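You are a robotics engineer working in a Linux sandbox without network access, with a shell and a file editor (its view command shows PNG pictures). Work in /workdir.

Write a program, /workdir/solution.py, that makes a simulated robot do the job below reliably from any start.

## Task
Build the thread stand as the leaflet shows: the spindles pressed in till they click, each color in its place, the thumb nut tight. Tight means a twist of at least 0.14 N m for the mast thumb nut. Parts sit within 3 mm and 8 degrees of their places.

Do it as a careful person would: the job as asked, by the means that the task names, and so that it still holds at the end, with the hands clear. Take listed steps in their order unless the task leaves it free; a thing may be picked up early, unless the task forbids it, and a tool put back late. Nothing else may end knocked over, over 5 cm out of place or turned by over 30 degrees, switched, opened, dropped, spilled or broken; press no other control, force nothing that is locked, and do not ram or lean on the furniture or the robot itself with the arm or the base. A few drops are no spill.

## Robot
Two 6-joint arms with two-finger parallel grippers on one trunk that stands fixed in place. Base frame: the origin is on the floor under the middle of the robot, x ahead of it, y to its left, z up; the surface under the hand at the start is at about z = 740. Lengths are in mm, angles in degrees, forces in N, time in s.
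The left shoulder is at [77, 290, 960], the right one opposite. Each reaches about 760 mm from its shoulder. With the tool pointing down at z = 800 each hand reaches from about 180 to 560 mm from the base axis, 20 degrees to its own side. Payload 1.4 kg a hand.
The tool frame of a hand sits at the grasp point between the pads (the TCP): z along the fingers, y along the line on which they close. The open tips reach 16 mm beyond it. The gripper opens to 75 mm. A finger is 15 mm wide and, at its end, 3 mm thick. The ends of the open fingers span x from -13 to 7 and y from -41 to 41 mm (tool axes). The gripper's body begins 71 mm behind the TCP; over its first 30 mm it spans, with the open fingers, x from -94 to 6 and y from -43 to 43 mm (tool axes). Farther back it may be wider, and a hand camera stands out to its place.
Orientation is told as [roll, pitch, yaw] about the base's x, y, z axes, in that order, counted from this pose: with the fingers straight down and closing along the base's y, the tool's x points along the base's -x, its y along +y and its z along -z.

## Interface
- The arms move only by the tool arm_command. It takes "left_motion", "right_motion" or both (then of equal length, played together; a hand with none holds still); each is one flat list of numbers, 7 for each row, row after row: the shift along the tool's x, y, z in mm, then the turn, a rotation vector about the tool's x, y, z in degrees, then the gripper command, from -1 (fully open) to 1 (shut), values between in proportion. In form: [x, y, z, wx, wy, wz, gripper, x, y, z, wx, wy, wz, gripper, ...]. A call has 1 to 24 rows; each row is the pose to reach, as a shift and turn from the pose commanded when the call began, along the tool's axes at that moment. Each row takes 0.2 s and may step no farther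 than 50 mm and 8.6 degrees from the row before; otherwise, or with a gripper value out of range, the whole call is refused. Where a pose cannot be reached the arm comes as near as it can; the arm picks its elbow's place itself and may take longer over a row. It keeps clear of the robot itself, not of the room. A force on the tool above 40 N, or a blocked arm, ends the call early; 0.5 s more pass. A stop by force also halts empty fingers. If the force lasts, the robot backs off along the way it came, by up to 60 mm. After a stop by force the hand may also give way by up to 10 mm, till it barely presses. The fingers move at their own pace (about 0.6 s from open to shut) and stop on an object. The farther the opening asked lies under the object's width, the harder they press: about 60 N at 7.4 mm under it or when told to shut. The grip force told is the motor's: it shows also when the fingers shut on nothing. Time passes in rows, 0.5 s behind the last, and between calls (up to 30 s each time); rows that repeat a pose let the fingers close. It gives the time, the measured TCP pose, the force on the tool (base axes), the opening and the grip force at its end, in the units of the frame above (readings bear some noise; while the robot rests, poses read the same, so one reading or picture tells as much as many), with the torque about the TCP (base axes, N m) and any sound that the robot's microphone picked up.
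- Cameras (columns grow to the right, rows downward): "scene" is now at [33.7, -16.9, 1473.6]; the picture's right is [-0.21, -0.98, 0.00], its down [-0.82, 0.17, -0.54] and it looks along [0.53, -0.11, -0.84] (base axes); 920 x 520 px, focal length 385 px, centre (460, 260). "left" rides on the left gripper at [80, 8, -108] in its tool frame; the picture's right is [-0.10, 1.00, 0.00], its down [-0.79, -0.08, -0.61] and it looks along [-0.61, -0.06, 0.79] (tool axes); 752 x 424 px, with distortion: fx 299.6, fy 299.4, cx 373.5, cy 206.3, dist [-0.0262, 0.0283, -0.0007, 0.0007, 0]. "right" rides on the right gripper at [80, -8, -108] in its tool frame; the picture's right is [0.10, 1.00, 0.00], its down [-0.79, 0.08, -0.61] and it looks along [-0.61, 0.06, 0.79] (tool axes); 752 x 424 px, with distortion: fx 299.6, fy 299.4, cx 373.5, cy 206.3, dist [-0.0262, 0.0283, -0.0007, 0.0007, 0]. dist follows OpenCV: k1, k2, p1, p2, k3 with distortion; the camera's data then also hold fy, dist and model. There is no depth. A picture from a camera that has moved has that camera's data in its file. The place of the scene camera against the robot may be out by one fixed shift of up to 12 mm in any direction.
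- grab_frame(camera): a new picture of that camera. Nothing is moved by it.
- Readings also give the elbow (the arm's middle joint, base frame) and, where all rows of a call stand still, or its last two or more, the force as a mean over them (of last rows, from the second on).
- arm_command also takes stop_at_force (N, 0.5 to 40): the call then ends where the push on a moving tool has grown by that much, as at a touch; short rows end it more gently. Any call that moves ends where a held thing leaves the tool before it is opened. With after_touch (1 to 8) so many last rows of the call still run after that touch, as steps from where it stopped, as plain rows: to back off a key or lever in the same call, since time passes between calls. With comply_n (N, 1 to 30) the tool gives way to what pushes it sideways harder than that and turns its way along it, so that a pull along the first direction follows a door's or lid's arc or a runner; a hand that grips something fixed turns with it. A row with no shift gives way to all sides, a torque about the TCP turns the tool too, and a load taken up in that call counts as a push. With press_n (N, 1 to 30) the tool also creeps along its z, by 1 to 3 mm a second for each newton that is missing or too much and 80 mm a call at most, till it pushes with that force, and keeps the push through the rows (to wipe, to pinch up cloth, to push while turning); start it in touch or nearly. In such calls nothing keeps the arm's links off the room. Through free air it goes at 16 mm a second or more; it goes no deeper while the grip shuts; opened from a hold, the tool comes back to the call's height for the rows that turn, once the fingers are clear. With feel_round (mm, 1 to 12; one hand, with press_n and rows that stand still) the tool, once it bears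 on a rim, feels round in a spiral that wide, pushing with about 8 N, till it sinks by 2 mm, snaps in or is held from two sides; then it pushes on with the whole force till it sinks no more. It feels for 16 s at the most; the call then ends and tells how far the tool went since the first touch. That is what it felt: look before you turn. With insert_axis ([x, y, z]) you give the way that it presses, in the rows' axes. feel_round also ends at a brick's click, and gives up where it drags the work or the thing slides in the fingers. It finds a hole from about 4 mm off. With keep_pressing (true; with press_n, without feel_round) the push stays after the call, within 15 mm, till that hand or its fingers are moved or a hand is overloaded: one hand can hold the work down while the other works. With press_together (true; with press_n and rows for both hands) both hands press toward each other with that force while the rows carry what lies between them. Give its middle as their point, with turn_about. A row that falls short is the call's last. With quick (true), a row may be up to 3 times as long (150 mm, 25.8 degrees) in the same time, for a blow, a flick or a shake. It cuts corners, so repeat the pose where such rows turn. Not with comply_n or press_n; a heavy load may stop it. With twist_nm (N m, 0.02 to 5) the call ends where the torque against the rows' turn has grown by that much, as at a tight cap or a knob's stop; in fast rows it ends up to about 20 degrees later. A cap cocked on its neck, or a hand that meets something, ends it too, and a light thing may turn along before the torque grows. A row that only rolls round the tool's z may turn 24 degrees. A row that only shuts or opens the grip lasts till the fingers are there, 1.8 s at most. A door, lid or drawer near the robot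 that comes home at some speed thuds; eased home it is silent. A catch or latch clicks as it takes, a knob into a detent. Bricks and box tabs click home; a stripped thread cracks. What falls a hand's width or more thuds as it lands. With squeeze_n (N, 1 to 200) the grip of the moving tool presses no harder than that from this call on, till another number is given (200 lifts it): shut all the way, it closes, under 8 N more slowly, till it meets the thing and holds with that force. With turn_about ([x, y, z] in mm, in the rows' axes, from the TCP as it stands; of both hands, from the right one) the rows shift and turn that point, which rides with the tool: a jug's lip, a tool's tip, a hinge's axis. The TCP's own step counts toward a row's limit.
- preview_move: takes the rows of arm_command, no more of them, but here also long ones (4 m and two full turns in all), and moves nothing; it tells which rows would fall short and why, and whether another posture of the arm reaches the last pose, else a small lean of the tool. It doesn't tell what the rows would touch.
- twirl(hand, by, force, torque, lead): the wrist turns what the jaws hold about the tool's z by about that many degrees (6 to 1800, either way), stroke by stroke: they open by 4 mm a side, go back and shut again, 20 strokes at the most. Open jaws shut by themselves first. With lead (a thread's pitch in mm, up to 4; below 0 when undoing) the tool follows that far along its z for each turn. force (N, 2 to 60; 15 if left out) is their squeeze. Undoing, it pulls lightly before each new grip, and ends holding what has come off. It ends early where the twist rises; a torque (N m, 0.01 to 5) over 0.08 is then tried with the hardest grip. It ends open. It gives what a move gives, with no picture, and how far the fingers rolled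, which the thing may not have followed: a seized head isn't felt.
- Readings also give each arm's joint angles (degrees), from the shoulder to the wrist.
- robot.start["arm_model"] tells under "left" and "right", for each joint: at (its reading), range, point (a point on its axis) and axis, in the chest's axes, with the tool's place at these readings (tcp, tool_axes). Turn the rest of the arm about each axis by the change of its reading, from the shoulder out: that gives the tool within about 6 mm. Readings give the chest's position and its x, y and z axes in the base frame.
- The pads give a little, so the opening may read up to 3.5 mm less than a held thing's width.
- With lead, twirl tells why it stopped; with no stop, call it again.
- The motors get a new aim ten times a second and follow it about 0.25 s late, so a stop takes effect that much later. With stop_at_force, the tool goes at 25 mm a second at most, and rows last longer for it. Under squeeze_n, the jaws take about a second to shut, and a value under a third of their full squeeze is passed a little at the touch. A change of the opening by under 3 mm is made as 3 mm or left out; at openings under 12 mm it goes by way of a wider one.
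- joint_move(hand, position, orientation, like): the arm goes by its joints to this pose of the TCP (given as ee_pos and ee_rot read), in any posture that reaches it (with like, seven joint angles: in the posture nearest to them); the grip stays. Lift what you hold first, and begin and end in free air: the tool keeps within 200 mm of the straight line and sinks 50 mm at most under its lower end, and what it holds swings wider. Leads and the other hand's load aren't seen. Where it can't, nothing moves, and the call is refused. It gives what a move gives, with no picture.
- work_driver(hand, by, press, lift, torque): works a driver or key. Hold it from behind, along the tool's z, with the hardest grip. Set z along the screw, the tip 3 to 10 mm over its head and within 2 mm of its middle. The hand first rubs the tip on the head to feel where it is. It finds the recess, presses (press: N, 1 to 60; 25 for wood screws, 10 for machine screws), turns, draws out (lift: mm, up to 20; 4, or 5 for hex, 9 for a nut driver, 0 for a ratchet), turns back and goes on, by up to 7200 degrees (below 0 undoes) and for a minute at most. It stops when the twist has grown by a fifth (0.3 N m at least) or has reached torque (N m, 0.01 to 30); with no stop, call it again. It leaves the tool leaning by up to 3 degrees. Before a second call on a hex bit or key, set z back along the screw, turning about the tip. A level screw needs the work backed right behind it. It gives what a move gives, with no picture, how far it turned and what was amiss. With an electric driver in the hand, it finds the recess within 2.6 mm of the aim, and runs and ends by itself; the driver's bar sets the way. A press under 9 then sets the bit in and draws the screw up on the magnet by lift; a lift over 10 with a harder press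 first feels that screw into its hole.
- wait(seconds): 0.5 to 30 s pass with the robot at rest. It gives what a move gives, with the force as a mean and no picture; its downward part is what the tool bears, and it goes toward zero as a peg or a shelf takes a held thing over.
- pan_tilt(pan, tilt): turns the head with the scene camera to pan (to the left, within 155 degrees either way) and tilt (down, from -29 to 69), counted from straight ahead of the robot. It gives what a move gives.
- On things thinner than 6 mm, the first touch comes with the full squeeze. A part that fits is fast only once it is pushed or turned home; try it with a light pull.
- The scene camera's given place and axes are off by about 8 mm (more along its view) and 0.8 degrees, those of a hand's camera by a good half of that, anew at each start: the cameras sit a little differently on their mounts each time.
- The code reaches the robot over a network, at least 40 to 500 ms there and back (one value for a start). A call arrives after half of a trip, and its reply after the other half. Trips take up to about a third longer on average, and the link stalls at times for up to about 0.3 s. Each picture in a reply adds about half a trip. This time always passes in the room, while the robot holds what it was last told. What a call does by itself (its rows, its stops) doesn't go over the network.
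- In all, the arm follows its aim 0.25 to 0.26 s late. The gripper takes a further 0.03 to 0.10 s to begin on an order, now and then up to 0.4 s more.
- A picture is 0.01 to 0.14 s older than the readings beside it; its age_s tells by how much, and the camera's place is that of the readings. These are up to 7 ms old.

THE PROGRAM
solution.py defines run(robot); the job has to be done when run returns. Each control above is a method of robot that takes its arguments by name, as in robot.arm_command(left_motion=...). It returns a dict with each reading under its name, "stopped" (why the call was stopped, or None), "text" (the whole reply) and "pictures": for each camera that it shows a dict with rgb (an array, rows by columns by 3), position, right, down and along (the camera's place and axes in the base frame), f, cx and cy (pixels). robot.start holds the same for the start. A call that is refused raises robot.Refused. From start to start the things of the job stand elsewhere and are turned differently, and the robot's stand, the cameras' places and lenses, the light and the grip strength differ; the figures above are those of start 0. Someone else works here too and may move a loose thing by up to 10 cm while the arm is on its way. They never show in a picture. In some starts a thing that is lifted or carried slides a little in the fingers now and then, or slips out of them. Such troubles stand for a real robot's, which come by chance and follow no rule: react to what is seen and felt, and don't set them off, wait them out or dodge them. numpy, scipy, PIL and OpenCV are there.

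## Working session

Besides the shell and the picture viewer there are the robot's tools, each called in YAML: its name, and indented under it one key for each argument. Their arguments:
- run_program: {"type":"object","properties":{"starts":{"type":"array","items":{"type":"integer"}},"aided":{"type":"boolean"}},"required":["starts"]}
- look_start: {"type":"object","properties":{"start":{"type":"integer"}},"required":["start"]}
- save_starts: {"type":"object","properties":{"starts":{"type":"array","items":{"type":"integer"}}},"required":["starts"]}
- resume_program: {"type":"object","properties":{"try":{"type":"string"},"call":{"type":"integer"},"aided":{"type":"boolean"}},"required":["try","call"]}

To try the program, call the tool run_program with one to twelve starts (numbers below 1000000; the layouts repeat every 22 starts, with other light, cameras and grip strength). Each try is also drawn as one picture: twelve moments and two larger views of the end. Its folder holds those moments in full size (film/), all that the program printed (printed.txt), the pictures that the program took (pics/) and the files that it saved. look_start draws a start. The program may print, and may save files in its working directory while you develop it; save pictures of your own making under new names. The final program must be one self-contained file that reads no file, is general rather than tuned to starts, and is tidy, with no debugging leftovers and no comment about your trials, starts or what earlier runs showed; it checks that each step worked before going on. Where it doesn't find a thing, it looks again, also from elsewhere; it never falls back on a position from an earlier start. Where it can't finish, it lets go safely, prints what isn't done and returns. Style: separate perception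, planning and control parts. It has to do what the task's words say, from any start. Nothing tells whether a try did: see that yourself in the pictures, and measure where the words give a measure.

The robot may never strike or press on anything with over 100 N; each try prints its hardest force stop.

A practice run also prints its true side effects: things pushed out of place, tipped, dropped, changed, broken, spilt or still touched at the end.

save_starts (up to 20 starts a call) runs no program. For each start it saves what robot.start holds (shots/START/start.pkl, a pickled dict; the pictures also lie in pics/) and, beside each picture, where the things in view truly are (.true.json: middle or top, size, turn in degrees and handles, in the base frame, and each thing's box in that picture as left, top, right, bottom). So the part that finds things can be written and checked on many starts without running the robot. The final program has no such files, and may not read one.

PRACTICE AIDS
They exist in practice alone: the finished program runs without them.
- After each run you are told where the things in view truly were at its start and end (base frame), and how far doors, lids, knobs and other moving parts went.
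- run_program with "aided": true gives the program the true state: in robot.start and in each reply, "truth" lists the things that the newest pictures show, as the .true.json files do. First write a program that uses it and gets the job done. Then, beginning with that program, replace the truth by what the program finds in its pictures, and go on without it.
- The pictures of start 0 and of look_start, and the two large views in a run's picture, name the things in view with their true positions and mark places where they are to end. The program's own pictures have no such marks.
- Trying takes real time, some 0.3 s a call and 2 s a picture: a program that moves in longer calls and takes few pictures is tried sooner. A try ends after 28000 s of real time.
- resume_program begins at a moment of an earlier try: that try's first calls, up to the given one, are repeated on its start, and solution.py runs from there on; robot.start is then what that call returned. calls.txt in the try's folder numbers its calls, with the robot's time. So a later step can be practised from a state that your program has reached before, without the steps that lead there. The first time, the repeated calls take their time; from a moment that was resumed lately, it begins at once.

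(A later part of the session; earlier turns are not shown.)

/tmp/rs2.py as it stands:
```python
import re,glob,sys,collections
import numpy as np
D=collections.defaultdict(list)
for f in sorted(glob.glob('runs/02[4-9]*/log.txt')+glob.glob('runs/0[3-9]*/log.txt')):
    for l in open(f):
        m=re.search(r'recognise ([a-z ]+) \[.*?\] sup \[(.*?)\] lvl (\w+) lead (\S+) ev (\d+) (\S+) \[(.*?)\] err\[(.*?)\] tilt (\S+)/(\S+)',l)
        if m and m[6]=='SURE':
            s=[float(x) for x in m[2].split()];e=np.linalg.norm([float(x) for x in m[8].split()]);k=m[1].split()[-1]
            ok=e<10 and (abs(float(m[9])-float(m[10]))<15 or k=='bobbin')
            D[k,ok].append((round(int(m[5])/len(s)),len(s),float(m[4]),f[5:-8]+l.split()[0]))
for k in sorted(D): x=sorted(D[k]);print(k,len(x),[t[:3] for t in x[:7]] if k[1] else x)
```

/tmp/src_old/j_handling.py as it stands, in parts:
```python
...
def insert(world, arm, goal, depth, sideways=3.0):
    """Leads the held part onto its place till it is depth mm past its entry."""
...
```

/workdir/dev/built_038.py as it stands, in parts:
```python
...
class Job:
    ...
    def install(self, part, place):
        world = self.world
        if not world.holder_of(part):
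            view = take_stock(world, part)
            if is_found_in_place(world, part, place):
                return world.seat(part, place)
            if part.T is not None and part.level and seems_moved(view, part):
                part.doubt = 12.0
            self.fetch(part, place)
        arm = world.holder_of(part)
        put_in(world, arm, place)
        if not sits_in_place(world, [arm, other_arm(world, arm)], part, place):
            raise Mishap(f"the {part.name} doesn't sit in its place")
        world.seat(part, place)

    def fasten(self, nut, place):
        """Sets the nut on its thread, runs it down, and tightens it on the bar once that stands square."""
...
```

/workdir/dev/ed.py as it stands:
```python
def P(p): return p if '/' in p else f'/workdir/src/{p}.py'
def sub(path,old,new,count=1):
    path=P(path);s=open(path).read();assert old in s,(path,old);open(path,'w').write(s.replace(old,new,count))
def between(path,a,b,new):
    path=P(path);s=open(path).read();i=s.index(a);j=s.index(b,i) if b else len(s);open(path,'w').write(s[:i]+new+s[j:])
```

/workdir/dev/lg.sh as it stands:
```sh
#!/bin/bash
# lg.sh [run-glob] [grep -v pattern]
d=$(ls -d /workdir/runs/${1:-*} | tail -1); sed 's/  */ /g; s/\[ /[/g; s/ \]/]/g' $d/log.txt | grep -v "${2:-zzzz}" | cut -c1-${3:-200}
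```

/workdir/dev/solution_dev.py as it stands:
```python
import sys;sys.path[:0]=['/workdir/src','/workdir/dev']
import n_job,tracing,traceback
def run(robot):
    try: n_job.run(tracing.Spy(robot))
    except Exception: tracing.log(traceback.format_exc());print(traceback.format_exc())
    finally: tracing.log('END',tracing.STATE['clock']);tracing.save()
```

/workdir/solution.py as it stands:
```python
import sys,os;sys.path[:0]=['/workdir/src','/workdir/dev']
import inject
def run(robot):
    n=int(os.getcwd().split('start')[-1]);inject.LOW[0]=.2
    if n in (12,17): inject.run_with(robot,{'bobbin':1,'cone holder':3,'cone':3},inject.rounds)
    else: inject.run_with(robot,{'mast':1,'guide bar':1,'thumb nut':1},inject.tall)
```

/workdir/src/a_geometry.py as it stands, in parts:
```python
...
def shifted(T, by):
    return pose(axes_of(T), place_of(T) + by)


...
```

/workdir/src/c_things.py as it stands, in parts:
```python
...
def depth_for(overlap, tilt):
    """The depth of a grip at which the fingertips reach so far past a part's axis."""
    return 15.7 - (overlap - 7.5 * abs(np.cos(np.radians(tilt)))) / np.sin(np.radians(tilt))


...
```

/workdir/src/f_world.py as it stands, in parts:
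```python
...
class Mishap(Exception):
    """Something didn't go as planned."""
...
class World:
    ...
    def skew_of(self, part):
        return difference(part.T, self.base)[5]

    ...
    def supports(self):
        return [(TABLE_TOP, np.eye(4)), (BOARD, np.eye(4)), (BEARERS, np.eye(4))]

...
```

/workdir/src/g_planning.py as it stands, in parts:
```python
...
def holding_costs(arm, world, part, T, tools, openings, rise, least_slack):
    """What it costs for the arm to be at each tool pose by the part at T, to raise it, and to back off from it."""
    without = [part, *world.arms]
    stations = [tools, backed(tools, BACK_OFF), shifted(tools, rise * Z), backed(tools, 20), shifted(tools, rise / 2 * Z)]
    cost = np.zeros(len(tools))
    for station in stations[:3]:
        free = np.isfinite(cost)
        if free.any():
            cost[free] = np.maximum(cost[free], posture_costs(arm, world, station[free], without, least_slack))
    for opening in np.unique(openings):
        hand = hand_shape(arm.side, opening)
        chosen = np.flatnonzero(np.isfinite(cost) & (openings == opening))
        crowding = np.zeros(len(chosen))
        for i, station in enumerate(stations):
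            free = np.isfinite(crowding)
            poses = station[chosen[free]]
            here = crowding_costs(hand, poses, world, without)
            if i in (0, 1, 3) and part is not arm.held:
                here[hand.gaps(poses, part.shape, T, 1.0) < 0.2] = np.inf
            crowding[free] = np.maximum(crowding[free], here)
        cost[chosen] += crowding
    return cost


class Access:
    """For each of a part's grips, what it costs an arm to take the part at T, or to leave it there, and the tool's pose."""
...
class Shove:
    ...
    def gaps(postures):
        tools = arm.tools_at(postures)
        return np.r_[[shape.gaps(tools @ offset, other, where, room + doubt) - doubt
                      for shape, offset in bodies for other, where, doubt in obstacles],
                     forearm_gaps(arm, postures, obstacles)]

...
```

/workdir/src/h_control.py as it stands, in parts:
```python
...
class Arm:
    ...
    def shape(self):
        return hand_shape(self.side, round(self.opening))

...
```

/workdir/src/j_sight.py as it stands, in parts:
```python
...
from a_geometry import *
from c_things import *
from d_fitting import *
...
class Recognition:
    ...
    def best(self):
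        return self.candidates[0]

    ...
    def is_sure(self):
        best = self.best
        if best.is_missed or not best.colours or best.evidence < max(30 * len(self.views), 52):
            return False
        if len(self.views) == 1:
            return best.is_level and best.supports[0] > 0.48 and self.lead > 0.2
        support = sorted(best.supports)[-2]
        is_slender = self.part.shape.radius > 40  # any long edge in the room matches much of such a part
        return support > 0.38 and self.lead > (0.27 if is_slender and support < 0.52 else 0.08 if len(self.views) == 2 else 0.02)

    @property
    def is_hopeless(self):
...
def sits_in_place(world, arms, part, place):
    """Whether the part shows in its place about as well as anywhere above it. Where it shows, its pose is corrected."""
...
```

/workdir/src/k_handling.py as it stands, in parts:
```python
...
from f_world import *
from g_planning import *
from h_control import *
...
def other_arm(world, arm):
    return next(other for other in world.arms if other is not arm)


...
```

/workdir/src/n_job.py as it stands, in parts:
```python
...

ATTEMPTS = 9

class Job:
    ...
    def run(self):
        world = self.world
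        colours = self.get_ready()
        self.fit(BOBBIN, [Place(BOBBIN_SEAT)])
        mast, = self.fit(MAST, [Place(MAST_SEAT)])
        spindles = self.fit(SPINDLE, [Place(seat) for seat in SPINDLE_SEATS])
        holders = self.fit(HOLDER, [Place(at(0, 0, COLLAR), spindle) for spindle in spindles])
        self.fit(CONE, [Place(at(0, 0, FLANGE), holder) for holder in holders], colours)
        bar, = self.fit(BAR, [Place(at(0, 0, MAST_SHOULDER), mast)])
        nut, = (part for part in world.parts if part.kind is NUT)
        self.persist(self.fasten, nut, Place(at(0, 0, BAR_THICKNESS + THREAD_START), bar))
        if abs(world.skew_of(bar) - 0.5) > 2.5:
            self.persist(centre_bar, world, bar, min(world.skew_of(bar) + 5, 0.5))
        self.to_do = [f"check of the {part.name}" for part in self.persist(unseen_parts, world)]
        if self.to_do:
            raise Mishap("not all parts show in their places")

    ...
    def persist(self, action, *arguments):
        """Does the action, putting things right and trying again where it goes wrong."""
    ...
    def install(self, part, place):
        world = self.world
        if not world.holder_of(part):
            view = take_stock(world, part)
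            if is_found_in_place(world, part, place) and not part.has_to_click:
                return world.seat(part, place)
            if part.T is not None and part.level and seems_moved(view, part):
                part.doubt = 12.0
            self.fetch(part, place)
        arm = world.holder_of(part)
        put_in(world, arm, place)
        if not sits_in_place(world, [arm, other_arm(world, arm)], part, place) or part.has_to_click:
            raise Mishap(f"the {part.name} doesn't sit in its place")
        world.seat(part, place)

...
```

run_program:
  starts: [12,3,8,17,10,13]
  aided: true

```text
start 12: the program ran to its end; ended at 1927 s after 849 calls; force stops 0; side effects: none; picture: runs/040_start12/film.png
truly, at the start (base frame, mm): cone holder middle [566.0, 285.0, 765.0], turned -12.0 degrees; red thread cone middle [377.0, 120.0, 769.0], turned -10.0 degrees; cone holder middle [531.0, 463.0, 754.0], turned 47.0 degrees; yellow thread cone middle [611.0, -264.0, 780.0], turned 107.0 degrees; cone holder middle [391.0, 372.0, 754.0], turned -38.0 degrees; blue thread cone middle [538.0, -266.0, 780.0], turned -72.0 degrees; square mast middle [638.0, 265.0, 765.0], turned 46.0 degrees; guide bar middle [627.0, -120.0, 763.0], turned -90.0 degrees; wound bobbin middle [628.0, 105.0, 757.0], turned -90.0 degrees; spindle middle [473.0, 332.0, 797.0], turned -90.0 degrees; spindle middle [473.0, 290.0, 797.0], turned -90.0 degrees; spindle middle [473.0, 248.0, 797.0], turned -90.0 degrees; mast thumb nut middle [430.0, -180.0, 758.0], turned -59.0 degrees; jar sealer head middle [320.0, 871.0, 1027.0], slid to 0.2 (shut 0.0, open 36.0); yellow t-shirt middle [660.0, -406.0, 768.0], its own corners (two of the hem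, then the upper outer ends) [[597.0, -388.0, 742.0], [626.0, -475.0, 742.0], [656.0, -502.0, 741.0], [616.0, -324.0, 741.0]], the middle of its top edge [760.0, -427.0, 742.0], 20% lying open; jar sealer middle [365.0, 880.0, 970.0], turned 0.0 degrees
truly, at the end (base frame, mm): cone holder middle [812.0, 105.0, 754.0], turned -46.0 degrees; red thread cone middle [377.0, 120.0, 769.0], turned -10.0 degrees; cone holder middle [478.0, 155.0, 788.0], turned -3.0 degrees; yellow thread cone middle [611.0, -264.0, 780.0], turned 107.0 degrees; cone holder middle [478.0, 81.0, 788.0], turned -142.0 degrees; blue thread cone middle [538.0, -266.0, 780.0], turned -72.0 degrees; square mast middle [541.0, 80.0, 866.0], turned 0.0 degrees; guide bar middle [627.0, -120.0, 763.0], turned -90.0 degrees; wound bobbin middle [541.0, 0.0, 779.0], turned -123.0 degrees; spindle middle [478.0, 156.0, 799.0], turned -17.0 degrees; spindle middle [477.0, 81.0, 799.0], turned -111.0 degrees; spindle middle [477.0, 6.0, 799.0], turned -120.0 degrees; mast thumb nut middle [430.0, -180.0, 758.0], turned -59.0 degrees
truly, parts that move: jar sealer head slides from 0 (shut) to 36 (open) mm: 0.2 at the start, 0.2 to 0.2 on the way, 0.2 at the end
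FAILED Mishap("the cone holder isn't where it was")

start 3: the program ran to its end; ended at 267 s after 113 calls; force stops 0; side effects: none; picture: runs/040_start3/film.png
truly, at the start (base frame, mm): cone holder middle [574.0, 167.0, 765.0], turned -166.0 degrees; red thread cone middle [412.0, -530.0, 759.0], turned -19.0 degrees; cone holder middle [700.0, 81.0, 761.0], turned 17.0 degrees; yellow thread cone middle [404.0, -294.0, 774.0], turned -128.0 degrees; cone holder middle [430.0, 168.0, 765.0], turned 176.0 degrees; blue thread cone middle [620.0, -172.0, 780.0], turned -37.0 degrees; square mast middle [638.0, 64.0, 765.0], turned 46.0 degrees; guide bar middle [627.0, -320.0, 763.0], turned -90.0 degrees; wound bobbin middle [371.0, -134.0, 746.0], turned -37.0 degrees; spindle middle [473.0, 132.0, 797.0], turned -90.0 degrees; spindle middle [473.0, 90.0, 797.0], turned -90.0 degrees; spindle middle [473.0, 48.0, 797.0], turned -90.0 degrees; mast thumb nut middle [551.0, -337.0, 758.0], turned -89.0 degrees; thread stand base middle [504.0, -120.0, 771.0], turned -90.0 degrees; thread stand parts board middle [558.0, -120.0, 753.0], turned -90.0 degrees
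truly, at the end (base frame, mm): cone holder middle [574.0, 167.0, 765.0], turned -166.0 degrees; red thread cone middle [412.0, -530.0, 759.0], turned -19.0 degrees; cone holder middle [700.0, 81.0, 761.0], turned 17.0 degrees; yellow thread cone middle [404.0, -294.0, 774.0], turned -128.0 degrees; cone holder middle [430.0, 168.0, 765.0], turned 176.0 degrees; blue thread cone middle [620.0, -172.0, 780.0], turned -37.0 degrees; square mast middle [387.0, 360.0, 746.0], turned 16.0 degrees; guide bar middle [627.0, -320.0, 763.0], turned -90.0 degrees; wound bobbin middle [371.0, -134.0, 746.0], turned -37.0 degrees; spindle middle [473.0, 132.0, 797.0], turned -90.0 degrees; spindle middle [473.0, 90.0, 797.0], turned -90.0 degrees; spindle middle [473.0, 48.0, 797.0], turned -90.0 degrees; mast thumb nut middle [551.0, -337.0, 758.0], turned -89.0 degrees; canning lid middle [580.0, 580.0, 951.0], turned -10.0 degrees; new plum jam jar middle [580.0, 580.0, 896.0], turned -10.0 degrees; canning lid middle [680.0, 580.0, 951.0], turned -10.0 degrees
truly, parts that move: jar sealer head slides from 0 (shut) to 36 (open) mm: 0.2 at the start, 0.2 to 0.2 on the way, 0.2 at the end; jar sealer pump slides from 0 (shut) to 40 (open) mm: -0 at the start, -0 to -0 on the way, -0 at the end
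FAILED Mishap("the left hand isn't where it was sent")
The left hand couldn't be cleared: the mast slipped out of the left hand.

start 8: the program ran to its end; ended at 1433 s after 703 calls; force stops 0; side effects: none; picture: runs/040_start8/film.png
truly, at the start (base frame, mm): cone holder middle [524.0, 312.0, 765.0], turned 128.0 degrees; red thread cone middle [444.0, -243.0, 780.0], turned -19.0 degrees; cone holder middle [516.0, 230.0, 765.0], turned -84.0 degrees; yellow thread cone middle [598.0, -253.0, 780.0], turned 37.0 degrees; cone holder middle [567.0, 416.0, 765.0], turned -47.0 degrees; blue thread cone middle [447.0, -315.0, 769.0], turned 99.0 degrees; square mast middle [588.0, 265.0, 765.0], turned 46.0 degrees; guide bar middle [577.0, -120.0, 763.0], turned -90.0 degrees; wound bobbin middle [603.0, -5.0, 757.0], turned -20.0 degrees; spindle middle [423.0, 332.0, 797.0], turned -90.0 degrees; spindle middle [423.0, 290.0, 797.0], turned -90.0 degrees; spindle middle [423.0, 248.0, 797.0], turned -90.0 degrees; mast thumb nut middle [394.0, -164.0, 758.0], turned -23.0 degrees; thread stand base middle [455.0, 80.0, 771.0], turned -90.0 degrees; thread stand parts board middle [508.0, 80.0, 753.0], turned -90.0 degrees
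truly, at the end (base frame, mm): cone holder middle [357.0, 399.0, 754.0], turned 158.0 degrees; red thread cone middle [444.0, -243.0, 780.0], turned -19.0 degrees; cone holder middle [470.0, 405.0, 765.0], turned -63.0 degrees; yellow thread cone middle [598.0, -253.0, 780.0], turned 37.0 degrees; cone holder middle [567.0, 416.0, 765.0], turned -47.0 degrees; blue thread cone middle [447.0, -315.0, 769.0], turned 99.0 degrees; square mast middle [493.0, 80.0, 866.0], turned -90.0 degrees; guide bar middle [462.0, 79.0, 955.0], turned -89.0 degrees; wound bobbin middle [603.0, -5.0, 757.0], turned -20.0 degrees; spindle middle [423.0, 332.0, 797.0], turned -90.0 degrees; spindle middle [423.0, 290.0, 797.0], turned -90.0 degrees; spindle middle [423.0, 248.0, 797.0], turned -90.0 degrees
truly, parts that move: jar sealer head slides from 0 (shut) to 36 (open) mm: 0.2 at the start, 0.2 to 0.2 on the way, 0.2 at the end
FAILED Mishap("the thumb nut doesn't show anywhere")

start 17: the program ran to its end; ended at 1098 s after 434 calls; force stops 0; side effects: none; picture: runs/040_start17/film.png
truly, at the start (base frame, mm): cone holder middle [533.0, 242.0, 765.0], turned -118.0 degrees; red thread cone middle [378.0, 123.0, 769.0], turned -127.0 degrees; cone holder middle [710.0, 224.0, 754.0], turned 53.0 degrees; yellow thread cone middle [547.0, -259.0, 780.0], turned 79.0 degrees; cone holder middle [417.0, 233.0, 762.0], turned 55.0 degrees; blue thread cone middle [466.0, -191.0, 780.0], turned 82.0 degrees; square mast middle [638.0, 265.0, 765.0], turned 44.0 degrees; guide bar middle [627.0, -120.0, 763.0], turned -90.0 degrees; wound bobbin middle [628.0, 105.0, 757.0], turned -90.0 degrees; spindle middle [473.0, 332.0, 797.0], turned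 -90.0 degrees; spindle middle [473.0, 290.0, 797.0], turned -90.0 degrees; spindle middle [473.0, 248.0, 797.0], turned -90.0 degrees; mast thumb nut middle [401.0, -34.0, 747.0], turned -148.0 degrees; thread stand base middle [504.0, 80.0, 771.0], turned -90.0 degrees; thread stand parts board middle [558.0, 80.0, 753.0], turned -90.0 degrees
truly, at the end (base frame, mm): cone holder middle [533.0, 242.0, 765.0], turned -118.0 degrees; red thread cone middle [378.0, 123.0, 769.0], turned -127.0 degrees; cone holder middle [710.0, 224.0, 754.0], turned 53.0 degrees; yellow thread cone middle [547.0, -259.0, 780.0], turned 79.0 degrees; cone holder middle [406.0, 241.0, 760.0], turned 52.0 degrees; blue thread cone middle [467.0, -192.0, 780.0], turned 82.0 degrees; square mast middle [543.0, 80.0, 866.0], turned 0.0 degrees; guide bar middle [627.0, -120.0, 763.0], turned -90.0 degrees; wound bobbin middle [543.0, 0.0, 779.0], turned -116.0 degrees; spindle middle [479.0, 155.0, 800.0], turned -155.0 degrees; spindle middle [473.0, 290.0, 797.0], turned -90.0 degrees; spindle middle [473.0, 248.0, 797.0], turned -90.0 degrees; mast thumb nut middle [401.0, -34.0, 747.0], turned -148.0 degrees
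FAILED Mishap("the spindle doesn't sit in its place")

start 10: the program ran to its end; ended at 844 s after 335 calls; force stops 0; side effects: none; picture: runs/040_start10/film.png
truly, at the start (base frame, mm): cone holder middle [637.0, 333.0, 765.0], turned -169.0 degrees; red thread cone middle [499.0, -212.0, 780.0], turned -126.0 degrees; cone holder middle [492.0, 296.0, 765.0], turned 168.0 degrees; yellow thread cone middle [509.0, -437.0, 759.0], turned -2.0 degrees; cone holder middle [403.0, 292.0, 754.0], turned 158.0 degrees; blue thread cone middle [619.0, -345.0, 780.0], turned 5.0 degrees; square mast middle [638.0, 165.0, 765.0], turned 46.0 degrees; guide bar middle [627.0, -220.0, 763.0], turned -90.0 degrees; wound bobbin middle [381.0, -22.0, 746.0], turned -94.0 degrees; spindle middle [473.0, 232.0, 797.0], turned -90.0 degrees; spindle middle [473.0, 190.0, 797.0], turned -90.0 degrees; spindle middle [473.0, 148.0, 797.0], turned -90.0 degrees; mast thumb nut middle [532.0, -275.0, 758.0], turned 98.0 degrees; jar sealer middle [365.0, 780.0, 970.0], turned 0.0 degrees; canning lid middle [580.0, 680.0, 951.0], turned -10.0 degrees; new plum jam jar middle [580.0, 680.0, 896.0], turned -10.0 degrees
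truly, at the end (base frame, mm): cone holder middle [637.0, 333.0, 765.0], turned -169.0 degrees; red thread cone middle [499.0, -212.0, 780.0], turned -126.0 degrees; cone holder middle [492.0, 296.0, 765.0], turned 168.0 degrees; yellow thread cone middle [509.0, -437.0, 759.0], turned -2.0 degrees; cone holder middle [403.0, 292.0, 754.0], turned 158.0 degrees; blue thread cone middle [619.0, -345.0, 780.0], turned 5.0 degrees; square mast middle [745.0, 6.0, 752.0], turned -117.0 degrees; guide bar middle [624.0, -214.0, 763.0], turned -91.0 degrees; wound bobbin middle [381.0, -22.0, 746.0], turned -94.0 degrees; spindle middle [473.0, 232.0, 797.0], turned -90.0 degrees; spindle middle [473.0, 190.0, 797.0], turned -90.0 degrees; spindle middle [473.0, 148.0, 797.0], turned -90.0 degrees; mast thumb nut middle [532.0, -275.0, 758.0], turned 98.0 degrees; jar sealer middle [365.0, 780.0, 970.0], turned 0.0 degrees; canning lid middle [580.0, 680.0, 951.0], turned -10.0 degrees
truly, parts that move: jar sealer head slides from 0 (shut) to 36 (open) mm: 0.2 at the start, 0.2 to 0.2 on the way, 0.2 at the end; jar sealer pump slides from 0 (shut) to 40 (open) mm: -0 at the start, -0 to -0 on the way, -0 at the end
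FAILED Mishap("the mast isn't where it was")

start 13: the program ran to its end; ended at 1072 s after 478 calls; force stops 0; side effects: none; picture: runs/040_start13/film.png
truly, at the start (base frame, mm): cone holder middle [488.0, 368.0, 754.0], turned -175.0 degrees; red thread cone middle [340.0, -406.0, 759.0], turned -57.0 degrees; cone holder middle [610.0, 314.0, 765.0], turned -179.0 degrees; yellow thread cone middle [586.0, -351.0, 780.0], turned 28.0 degrees; cone holder middle [696.0, 94.0, 754.0], turned -76.0 degrees; blue thread cone middle [327.0, -194.0, 759.0], turned 91.0 degrees; square mast middle [588.0, 165.0, 765.0], turned 48.0 degrees; guide bar middle [577.0, -220.0, 763.0], turned -90.0 degrees; wound bobbin middle [324.0, 90.0, 746.0], turned 42.0 degrees; spindle middle [423.0, 232.0, 797.0], turned -90.0 degrees; spindle middle [423.0, 190.0, 797.0], turned -90.0 degrees; spindle middle [423.0, 148.0, 797.0], turned -90.0 degrees; mast thumb nut middle [340.0, 10.0, 747.0], turned 62.0 degrees; thread stand base middle [454.0, -20.0, 771.0], turned -90.0 degrees; thread stand parts board middle [508.0, -20.0, 753.0], turned -90.0 degrees
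truly, at the end (base frame, mm): cone holder middle [488.0, 368.0, 754.0], turned -175.0 degrees; red thread cone middle [340.0, -406.0, 759.0], turned -57.0 degrees; cone holder middle [610.0, 314.0, 765.0], turned -179.0 degrees; yellow thread cone middle [586.0, -351.0, 780.0], turned 28.0 degrees; cone holder middle [696.0, 94.0, 754.0], turned -76.0 degrees; blue thread cone middle [327.0, -194.0, 759.0], turned 91.0 degrees; square mast middle [493.0, -20.0, 866.0], turned 90.0 degrees; guide bar middle [463.0, -20.0, 955.0], turned -90.0 degrees; wound bobbin middle [324.0, 90.0, 746.0], turned 42.0 degrees; spindle middle [423.0, 232.0, 797.0], turned -90.0 degrees; spindle middle [423.0, 190.0, 797.0], turned -90.0 degrees; spindle middle [423.0, 148.0, 797.0], turned -90.0 degrees; mast thumb nut middle [180.0, -46.0, 747.0], turned -162.0 degrees; jar sealer middle [315.0, 780.0, 970.0], turned 0.0 degrees; canning lid middle [530.0, 680.0, 951.0], turned -10.0 degrees; jar sealer pump middle [385.0, 800.0, 996.0], slid to -0.0 (shut 0.0, open 40.0)
truly, parts that move: jar sealer head slides from 0 (shut) to 36 (open) mm: 0.2 at the start, 0.2 to 0.2 on the way, 0.2 at the end; jar sealer pump slides from 0 (shut) to 40 (open) mm: -0 at the start, -0 to -0 on the way, -0 at the end
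FAILED Mishap("the thumb nut doesn't show anywhere")
```

```bash
cd /workdir; echo == 17; dev/lg.sh 040_start17 "look" 170 | awk -F'[# ]' '$2>=190' | grep "STEP\|MISHAP\|INJECT\|PLAN\|slid\|pulled\|pressed\|bear\|heard\|seated\|closed" | sed 's/ @ .*//; s/ F\[.*//' | cut -c1-130 | head -32; echo == 3;  dev/lg.sh 040_start3 "look" 170 | awk -F'[# ]' '$2>=60' | sed 's/ base \[.*//' | cut -c1-150 | head -24
```

```text
== 17
#212 bear off[-1.1 -0.1 27.2 -0.1 0.3 -0.3] push[0.4 0.1 -1.7]
#213 slid off[0.1 -0.3 -0.7 -0.2 0.2 0.1] push[0.2 0. -0.2]
#218 seated mast [-0.8 -0.41 -2.21 0.1 0.22 -0.34] 0.7485997649239843 0.7388030654034059 [-0.57 -0.28 -1.7 0.14 0.23 -0.27]
#218 STEP mast clock 538.6 real 692 cpu 59
#224 PLAN spindle [-31. 252. 47.] left final=True cost 0.0 az0 tilt35 lean0 hold az0 tilt35 lean0 to [-25. 75. 18.]
#233 closed spindle w 6.8 g 50.9 off [-0.7 -0.3 -0.2 -0. 0.2 -0.3]
#239 MISHAP the spindle slipped out of the left hand
#257 PLAN spindle [-74. 79. 12.] left final=False cost 14.8 az-136 tilt8 lean-1 hold az0 tilt140 lean0 to [-155. 297. -3.]
#270 closed spindle w 0.0 g 39.0 off [-1.2 0.2 -0.8 -0.1 0.1 0.2]
#272 MISHAP the fingers missed the spindle
#282 PLAN spindle [-74. 95. 12.] left final=False cost 13.0 az-105 tilt1 lean0 hold az0 tilt130 lean0 to [-155. 297. -3.]
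#293 closed spindle w 0.0 g 39.4 off [2.1 -0.6 2.9 -0.1 -0.5 0.2]
#295 MISHAP the fingers missed the spindle
#305 PLAN spindle [-76. 115. 4.] left final=False cost 11.2 az-168 tilt21 lean-15 hold az0 tilt120 lean0 to [-155. 297. -3.]
#314 closed spindle w 0.0 g 39.3 off [0.3 -1.4 3.9 -0.2 0.1 0.1]
#316 MISHAP the fingers missed the spindle
#327 PLAN spindle [-84. 126. 2.] left final=False cost 18.2 az-58 tilt17 lean8 hold az0 tilt120 lean0 to [-155. 297. -3.]
#338 closed spindle w 0.0 g 38.0 off [2.2 -2.8 5.3 -0.5 -0.4 0.]
#340 MISHAP the fingers missed the spindle
#354 PLAN spindle [-88. 133. 3.] left final=False cost 9.5 az161 tilt20 lean-18 hold az0 tilt110 lean0 to [-155. 297. -3.]
#366 closed spindle w 6.5 g 50.8 off [0.2 0.1 -0.1 0. -0.1 0.2]
#382 PLAN spindle [-140. 327. -4.] left final=True cost 8.3 az-120 tilt29 lean0 hold az0 tilt64 lean0 to [-25. 75. 18.]
#392 closed spindle w 6.8 g 51.3 off [-0.2 -1.3 -0.9 -0. -0.1 0.1]
#422 bear off[-0.6 -0.3 12.4 0.1 0.5 -0.3] push[-0. 0.1 -2.2]
#423 bear off[0.2 0.7 9.9 -0. 0.8 -0.3] push[-2.6 0.8 0.1]
#424 slid off[1.5 0.2 1.7 -0.5 -0.8 -0.3] push[1.5 -0.7 -1.6]
#430 seated spindle [-0.14 0.35 1.57 0.11 0.08 -0.] 0.6912674952469314 0.6841126078300717 [-0.07 0.3 1.49 0.07 -0.16 0.]
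#430 MISHAP the spindle doesn't sit in its place
== 3
#63 base 0.7734470540209757 [0.31 -0.22 -0. -0. 0. -0.15]
#63 PLAN mast [134. 184. 14.] left final=True cost 7.0 az0 tilt36 lean36 hold az0 tilt90 lean0 to [39. 0. 10.]
#67 fit mast [19] 0.65/169 [0.7 1.5 -0. 0.1 0. -0.] err[0.7 2. -0.] tilt 90.1/90
#69 fit mast [20] 0.63/169 [0.1 -0.7 0. 0. 0. 0.2] err[0.9 1.2 0.] tilt 90.1/90
#73 closed mast w 15.5 g 51.9 off [0.5 0.1 0.1 0.2 0.2 -0.1]
#74 rocked 4 11.2
#76 fit mast [21] 0.77/45 [-0.3 -0. 0.3 1.4 -0.6 1.] err[2.5 0.4 -2.7] tilt 92.4/91
#79 INJECT drop mast [95. -2. 190.]
#81 INJECT failed to drop
#83 WEAK find mast sup 0.26 n 30 err[-14.1 0.6 87.9] tilt 8.4/11
#85 fit mast [22, 23] 0.60/44 0.67/88 [-0.3 2.9 -0.4 -1.1 -3.7 1.8] err[-16.4 4.1 86.2] tilt 10.2/11
#85 measured 2 1 2.98
#85 line_up mast miss [-26.3 2.7 -38.8 3.2 9.6 -2.5] 
#85 MISHAP the left hand isn't where it was sent @ settle < line_up < enter < put_in < install
#87 base 0.79342475881786 [0.35 -0.23 -0. -0. 0. -0.14]
#91 fit mast [24, 25] 0.57/42 0.67/87 [-0.6 0.3 -0.3 0.3 -0.4 0.3] err[-12.6 2.9 87.2] tilt 7.3/8
#91 measured 2 1 2.98
#91 line_up mast miss [-22.1 4.5 -40.1 2.4 6.9 -1.6] 
#91 MISHAP the left hand isn't where it was sent @ settle < line_up < enter < put_in < install
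#93 base 0.7994308512851596 [0.36 -0.2 0. 0. 0. -0.15]
#97 fit mast [26, 27] 0.56/44 0.68/86 [-0.6 0. 0.5 0.8 -0.4 0.5] err[-13.1 2.4 89.] tilt 6.8/7
#97 measured 2 1 2.98
#97 line_up mast miss [-21.7 5.3 -41.7 2.1 6.5 -1.6] 
#97 MISHAP the left hand isn't where it was sent @ settle < line_up < enter < put_in < install
```

```bash
cd /workdir; for s in 12 10 8 13; do echo == $s; dev/lg.sh 040_start$s "look" 150 | awk -F'[# ]' '$2>=62' | grep "MISHAP\|INJECT\|PLAN\|DRAG\|WEAK" | grep -v "slipped out\|spindle" | sed 's/ @ .*//; s/ hold az.*//; s/ push.*//' | cut -c1-95 | awk '!/WEAK/ || ++n<5' | head -30; done
```

```text
== 12
#65 INJECT drop bobbin [89. -60. 89.]
#75 PLAN bobbin [86. -72. 6.] right final=True cost 0.6 az30 tilt35 lean-0
#83 WEAK find bobbin sup 0.40 n 212 err[0.7 0.3 -0.] tilt 0.1/0
#126 PLAN mast [134. 184. 14.] left final=True cost 4.0 az42 tilt31 lean24
#364 PLAN cone holder [27. 384. 3.] left final=True cost 0.6 az20 tilt25 lean0
#375 INJECT drop cone holder [17. 118. 132.]
#383 PLAN cone holder [132. 204. 14.] left final=False cost 12.4 az-61 tilt26 lean-12
#406 PLAN cone holder [-159. 188. 3.] left final=True cost 0.6 az-10 tilt25 lean0
#441 PLAN cone holder [-113. 292. 3.] left final=True cost 0.7 az10 tilt40 lean-0
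#452 INJECT drop cone holder [-29. 251. 166.]
#460 PLAN cone holder [9. 267. 14.] left final=True cost 0.7 az10 tilt40 lean-0
#506 PLAN cone holder [62. 205. 14.] left final=True cost 0.8 az0 tilt30 lean0
#528 PLAN cone holder [306. 26. 3.] None
#528 MISHAP no hand can get at the cone holder
#621 MISHAP the cone holder doesn't show anywhere
#746 PLAN cone holder [254. 220. 19.] left final=False cost 6.7 az0 tilt54 lean-1
#763 MISHAP the fingers missed the cone holder
#826 PLAN cone holder [231. 431. 12.] left final=False cost 6.8 az24 tilt55 lean8
#832 WEAK find cone holder sup 0.32 n 189 err[-77. 406.7 10.4] tilt 27.1/115
#833 MISHAP the cone holder isn't where it was
#841 PLAN cone holder [232. 416. 11.] left final=False cost 7.1 az25 tilt53 lean8
#844 WEAK find cone holder sup 0.34 n 187 err[-74.9 389.6 10.4] tilt 25.7/115
#846 WEAK find cone holder sup 0.22 n 193 err[-72.7 384.9 9.9] tilt 29.0/115
#847 MISHAP the cone holder isn't where it was
== 10
#66 PLAN mast [134. 184. 14.] left final=True cost 5.0 az23 tilt26 lean24
#82 INJECT drop mast [63. 11. 171.]
#93 WEAK find mast sup 0.03 n 76 err[-180.4 29.5 113.2] tilt 1.0/95
#93 WEAK find mast sup 0.10 n 81 err[-182.4 32.8 113.2] tilt 2.2/95
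#105 PLAN mast [222. -29. 3.] None
#105 DRAG mast [222. -29. 3.] right az16 tilt55 lean-30 [-49. 89. 0.]
#138 PLAN mast [238. 13. 2.] None
#138 DRAG mast [238. 13. 2.] right az25 tilt62 lean45 [-13. 65. 0.]
#158 PLAN mast [224. 55. 2.] None
#158 DRAG mast [224. 55. 2.] left az-27 tilt55 lean30 [-58. -83. 0.]
#163 WEAK find mast sup 0.23 n 280 err[-25.8 29.8 2.] tilt 94.1/93
#163 MISHAP the mast isn't where it was
#177 PLAN mast [250. 25. 1.] None
#177 MISHAP no hand can get at the mast
#203 PLAN mast [237. 23. 5.] None
#203 DRAG mast [237. 23. 5.] right az26 tilt62 lean45 [-6. 41. 0.]
#226 PLAN mast [238. 40. 1.] None
#226 MISHAP no hand can get at the mast
#277 PLAN mast [211. 66. 4.] None
#277 DRAG mast [211. 66. 4.] left az-27 tilt55 lean30 [-60. -81. 0.]
#304 PLAN mast [230. -19. 2.] None
#304 DRAG mast [230. -19. 2.] right az31 tilt57 lean45 [-34. 95. 0.]
#327 PLAN mast [191. 52. 6.] None
#327 DRAG mast [191. 52. 6.] left az-29 tilt55 lean30 [-62. 68. 0.]
#332 WEAK find mast sup 0.27 n 138 err[-48.3 28.6 3.1] tilt 86.9/94
#332 MISHAP the mast isn't where it was
== 8
#64 INJECT drop mast [204. 108. 293.]
#76 PLAN mast [88. 187. 5.] None
#83 PLAN cone holder [62. 150. 14.] left final=False cost 0.0 az-10 tilt35 lean0
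#102 PLAN mast [88. 188. 5.] None
#106 PLAN cone holder [71. 232. 14.] left final=False cost 0.4 az-10 tilt25 lean0
#125 PLAN mast [88. 188. 5.] None
#125 DRAG mast [88. 188. 5.] left az-24 tilt16 lean0 [37. 17. 0.]
#139 PLAN mast [95. 197. 5.] None
#139 DRAG mast [95. 197. 5.] left az-23 tilt16 lean0 [23. 22. 0.]
#154 PLAN mast [106. 213. 5.] None
#154 MISHAP no hand can get at the mast
#238 PLAN mast [125. 207. 6.] left final=False cost 2.6 az-16 tilt10 lean0
#265 PLAN mast [-154. 79. -6.] right final=False cost 6.0 az25 tilt0 lean-0
#294 PLAN mast [-137. -481. -6.] right final=True cost 3.5 az-149 tilt10 lean-0
#336 PLAN guide bar [122. -200. 12.] left final=True cost 4.4 az-30 tilt53 lean-20
#351 INJECT drop guide bar [88. -95. 230.]
#364 PLAN guide bar [92. -93. 13.] right final=True cost 3.3 az-3 tilt35 lean5
#376 MISHAP the guide bar lies badly in the hand
#377 MISHAP the guide bar lies badly in the hand
#378 MISHAP the guide bar lies badly in the hand
#403 PLAN guide bar [-143. -36. 7.] right final=True cost 3.1 az70 tilt37 lean11
#453 PLAN thumb nut [-60. -244. 8.] right final=True cost 0.8 az30 tilt45 lean0
#466 INJECT drop thumb nut [174. -125. 348.]
#527 MISHAP the thumb nut doesn't show anywhere
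#580 MISHAP the thumb nut doesn't show anywhere
#642 MISHAP the thumb nut doesn't show anywhere
#701 MISHAP the thumb nut doesn't show anywhere
== 13
#68 INJECT drop mast [64. -10. 185.]
#85 WEAK find mast sup 0.09 n 85 err[-56.2 133. 106.1] tilt 2.3/88
#85 WEAK find mast sup 0.21 n 186 err[-52.4 135. 105.2] tilt 0.0/88
#98 PLAN mast [92. -136. 10.] right final=True cost 4.3 az42 tilt18 lean15
#145 PLAN guide bar [124. -218. 8.] right final=True cost 4.3 az-12 tilt46 lean2
#148 WEAK find guide bar sup 0.38 n 296 err[2. 0.7 -3.4] tilt 7.3/0
#159 INJECT drop guide bar [78. -103. 275.]
#172 PLAN guide bar [86. -103. 14.] right final=True cost 1.4 az8 tilt24 lean5
#217 PLAN thumb nut [-114. 30. -3.] right final=True cost 1.1 az60 tilt35 lean0
#234 INJECT drop thumb nut [-101. 25. 228.]
#290 MISHAP the thumb nut doesn't show anywhere
#355 MISHAP the thumb nut doesn't show anywhere
#415 MISHAP the thumb nut doesn't show anywhere
#475 MISHAP the thumb nut doesn't show anywhere
```

```bash
cd /workdir; python3 /tmp/rs2.py | grep "holder\|nut\|bobbin\|cone\|bar\|mast" | cut -c1-520; for f in runs/036*/log.txt; do grep " gap " $f | tail -1 | sed 's/  */ /g' | cut -c1-170; grep "  bar " $f | tr '\n' ' ' | cut -c1-80; echo; done
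```

```text
('bar', True) 6 [(119, 2, 0.72), (136, 2, 0.52), (153, 2, 0.56), (156, 2, 0.72), (165, 2, 0.37), (175, 1, 0.29)]
('bobbin', True) 56 [(66, 1, 0.35), (66, 2, 0.59), (68, 1, 0.52), (68, 2, 0.56), (69, 2, 0.61), (70, 2, 0.63), (72, 1, 0.31)]
('cone', True) 155 [(67, 1, 0.51), (78, 1, 0.36), (79, 1, 0.44), (79, 1, 0.53), (83, 1, 0.58), (84, 2, 0.78), (87, 1, 0.62)]
('holder', np.False_) 8 [(13, 3, 0.29, '030_start66#866'), (14, 2, 0.12, '039_start7#44'), (15, 3, 0.03, '030_start66#412'), (25, 3, 0.05, '030_start66#703'), (32, 3, 0.16, '040_start12#746'), (34, 2, 0.39, '040_start12#826'), (46, 2, 0.42, '040_start12#841'), (64, 2, 0.25, '027_start0#468')]
('holder', True) 177 [(58, 2, 0.47), (64, 2, 0.37), (64, 2, 0.43), (64, 2, 0.44), (67, 1, 0.47), (70, 2, 0.61), (71, 1, 0.87)]
('mast', np.False_) 6 [(40, 3, 0.08, '040_start10#203'), (44, 2, 0.32, '040_start10#158'), (46, 2, 0.46, '040_start10#277'), (49, 3, 0.48, '040_start10#327'), (69, 3, 0.25, '040_start8#238'), (71, 3, 0.2, '040_start10#226')]
('mast', True) 17 [(40, 3, 0.26), (40, 3, 0.37), (54, 1, 0.27), (56, 1, 0.3), (56, 1, 0.31), (70, 3, 0.28), (72, 2, 0.13)]
('nut', True) 51 [(60, 2, 0.41), (62, 2, 0.71), (63, 2, 0.48), (64, 2, 0.36), (64, 2, 0.41), (64, 2, 0.43), (65, 1, 0.34)]
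#716 gap 0.02 skew -1.8 bar[ 5.5 3. 204. ] y-94.0 t0 nut[ 36.5 1. 215. ] y5.0 t0 base[-1.5 1. 20. ] y-90.0 t0
#683   bar -1.5016867509170668 

#746 gap 0.25 skew -5.2 bar[ 7.5 3. 204. ] y-96.0 t0 nut[ 37.5 0. 215. ] y-171.0 t0 base[-0.5 0. 20. ] y-90.0 t0
#701   bar 0.965399697373846 #759   bar -1.9897734568654908 

#729 gap 0.19 skew -2.6 bar[ 7.5 1. 204. ] y-93.0 t0 nut[ 37.5 0. 215. ] y128.0 t0 base[-0.5 0. 20. ] y-90.0 t0
#697   bar 0.9510384291382024 

#678 gap 0.23 skew -1.6 bar[ 6.5 1. 204. ] y-92.0 t0 nut[ 37.5 0. 215. ] y-93.0 t0 base[-1.5 0. 20. ] y-90.0 t0
#650   bar 0.3332853846400256 

#689 gap 0.10 skew -1.2 bar[ 7.5 0. 204. ] y-91.0 t0 nut[ 37.5 0. 215. ] y69.0 t0 base[-0.5 0. 20. ] y-90.0 t0

#663 gap -0.02 skew -0.3 bar[ 6.5 1. 204. ] y-92.0 t0 nut[ 37.5 0. 215. ] y-104.0 t0 base[-1.5 0. 20. ] y-90.0 t0
#630   bar 0.12323663676702454 

#815 gap 0.04 skew -1.1 bar[ 7.5 1. 204. ] y-91.0 t0 nut[ 37.5 0. 215. ] y21.0 t0 base[-0.5 0. 20. ] y-90.0 t0
#707   bar 1.5687431945900367 #790   bar 1.6565694111702063 

#744 gap -0.32 skew -1.0 bar[ 7.5 1. 204. ] y-92.0 t0 nut[ 37.5 0. 215. ] y-32.0 t0 base[-0.5 0. 20. ] y-90.0 t0
#704   bar 0.7713189978297462 
```

```bash
cd /workdir; export OMP_NUM_THREADS=1 OPENBLAS_NUM_THREADS=1; cat > /tmp/e5.py <<'E'
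import sys;sys.path.insert(0,'dev')
from ed import *
sub('n_job','ATTEMPTS = 9','ATTEMPTS = 14')
sub('n_job','''        if abs(world.skew_of(bar) - 0.5) > 2.5:
            self.persist(centre_bar, world, bar, min(world.skew_of(bar) + 5, 0.5))''','''        if abs(world.skew_of(bar) - 1) > 2.2:
            self.persist(centre_bar, world, bar, min(world.skew_of(bar) + 5.5, 1.5))''')
sub('n_job','''        if not sits_in_place(world, [arm, other_arm(world, arm)], part, place) or part.has_to_click:
            raise Mishap(f"the {part.name} doesn't sit in its place")
''','''        if not sits_in_place(world, [arm, other_arm(world, arm)], part, place):
            raise Mishap(f"the {part.name} doesn't sit in its place")
        if part.has_to_click:
            raise Mishap(f"the {part.name} hasn't clicked yet")
''')
sub('j_sight','''        if best.is_missed or not best.colours or best.evidence < max(30 * len(self.views), 52):
            return False
''','''        is_slender = self.part.shape.radius > 40  # any long edge in the room matches much of such a part
        if best.is_missed or not best.colours or best.evidence < max(len(self.views) * (30 if is_slender or self.lead > 0.45 else 47), 52):
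            return False
''')
sub('j_sight','''        support = sorted(best.supports)[-2]
        is_slender = self.part.shape.radius > 40  # any long edge in the room matches much of such a part
''','''        support = sorted(best.supports)[-2]
''')
sub('c_things','''    return 15.7 - (overlap - 7.5 * abs(np.cos(np.radians(tilt)))) / np.sin(np.radians(tilt))''','''    length, width = (15.7, 7.5) if tilt < 90 else (15.2, 6.0)
    return length - (overlap - width * abs(np.cos(np.radians(tilt)))) / np.sin(np.radians(tilt))''')
sub('g_planning','''            crowding[free] = np.maximum(crowding[free], here)
        cost[chosen] += crowding
''','''            crowding[free] = np.maximum(crowding[free], here)
        cost[chosen] += crowding
        free = chosen[np.isfinite(crowding)]
        for support in world.supports()[1:]:  # a finger that passes close by an edge may land on it
            cost[free] += 2 * (4 - hand.gaps(shifted(tools[free], 4 * Z), *support, 4.0))
''')
E
python3 /tmp/e5.py; cp dev/solution_dev.py solution.py; python3 dev/push_test.py 1 3; rm -f runs/03[0-9]*/cp_*.pkl.none; du -sh runs
```

```text
[ 32. 185.   7.] az 52: grip l 6 cant 0 az52 tilt17 lean-0 (8s)
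[120. -13.   7.] az 152: push r [ 22. -24.] az62 tilt48 lean30 (1s) NONE (0s)
[-64. 124.   7.] az 194: grip l 11 cant -40 az14 tilt3 lean2 (4s)
6.0G	runs
```

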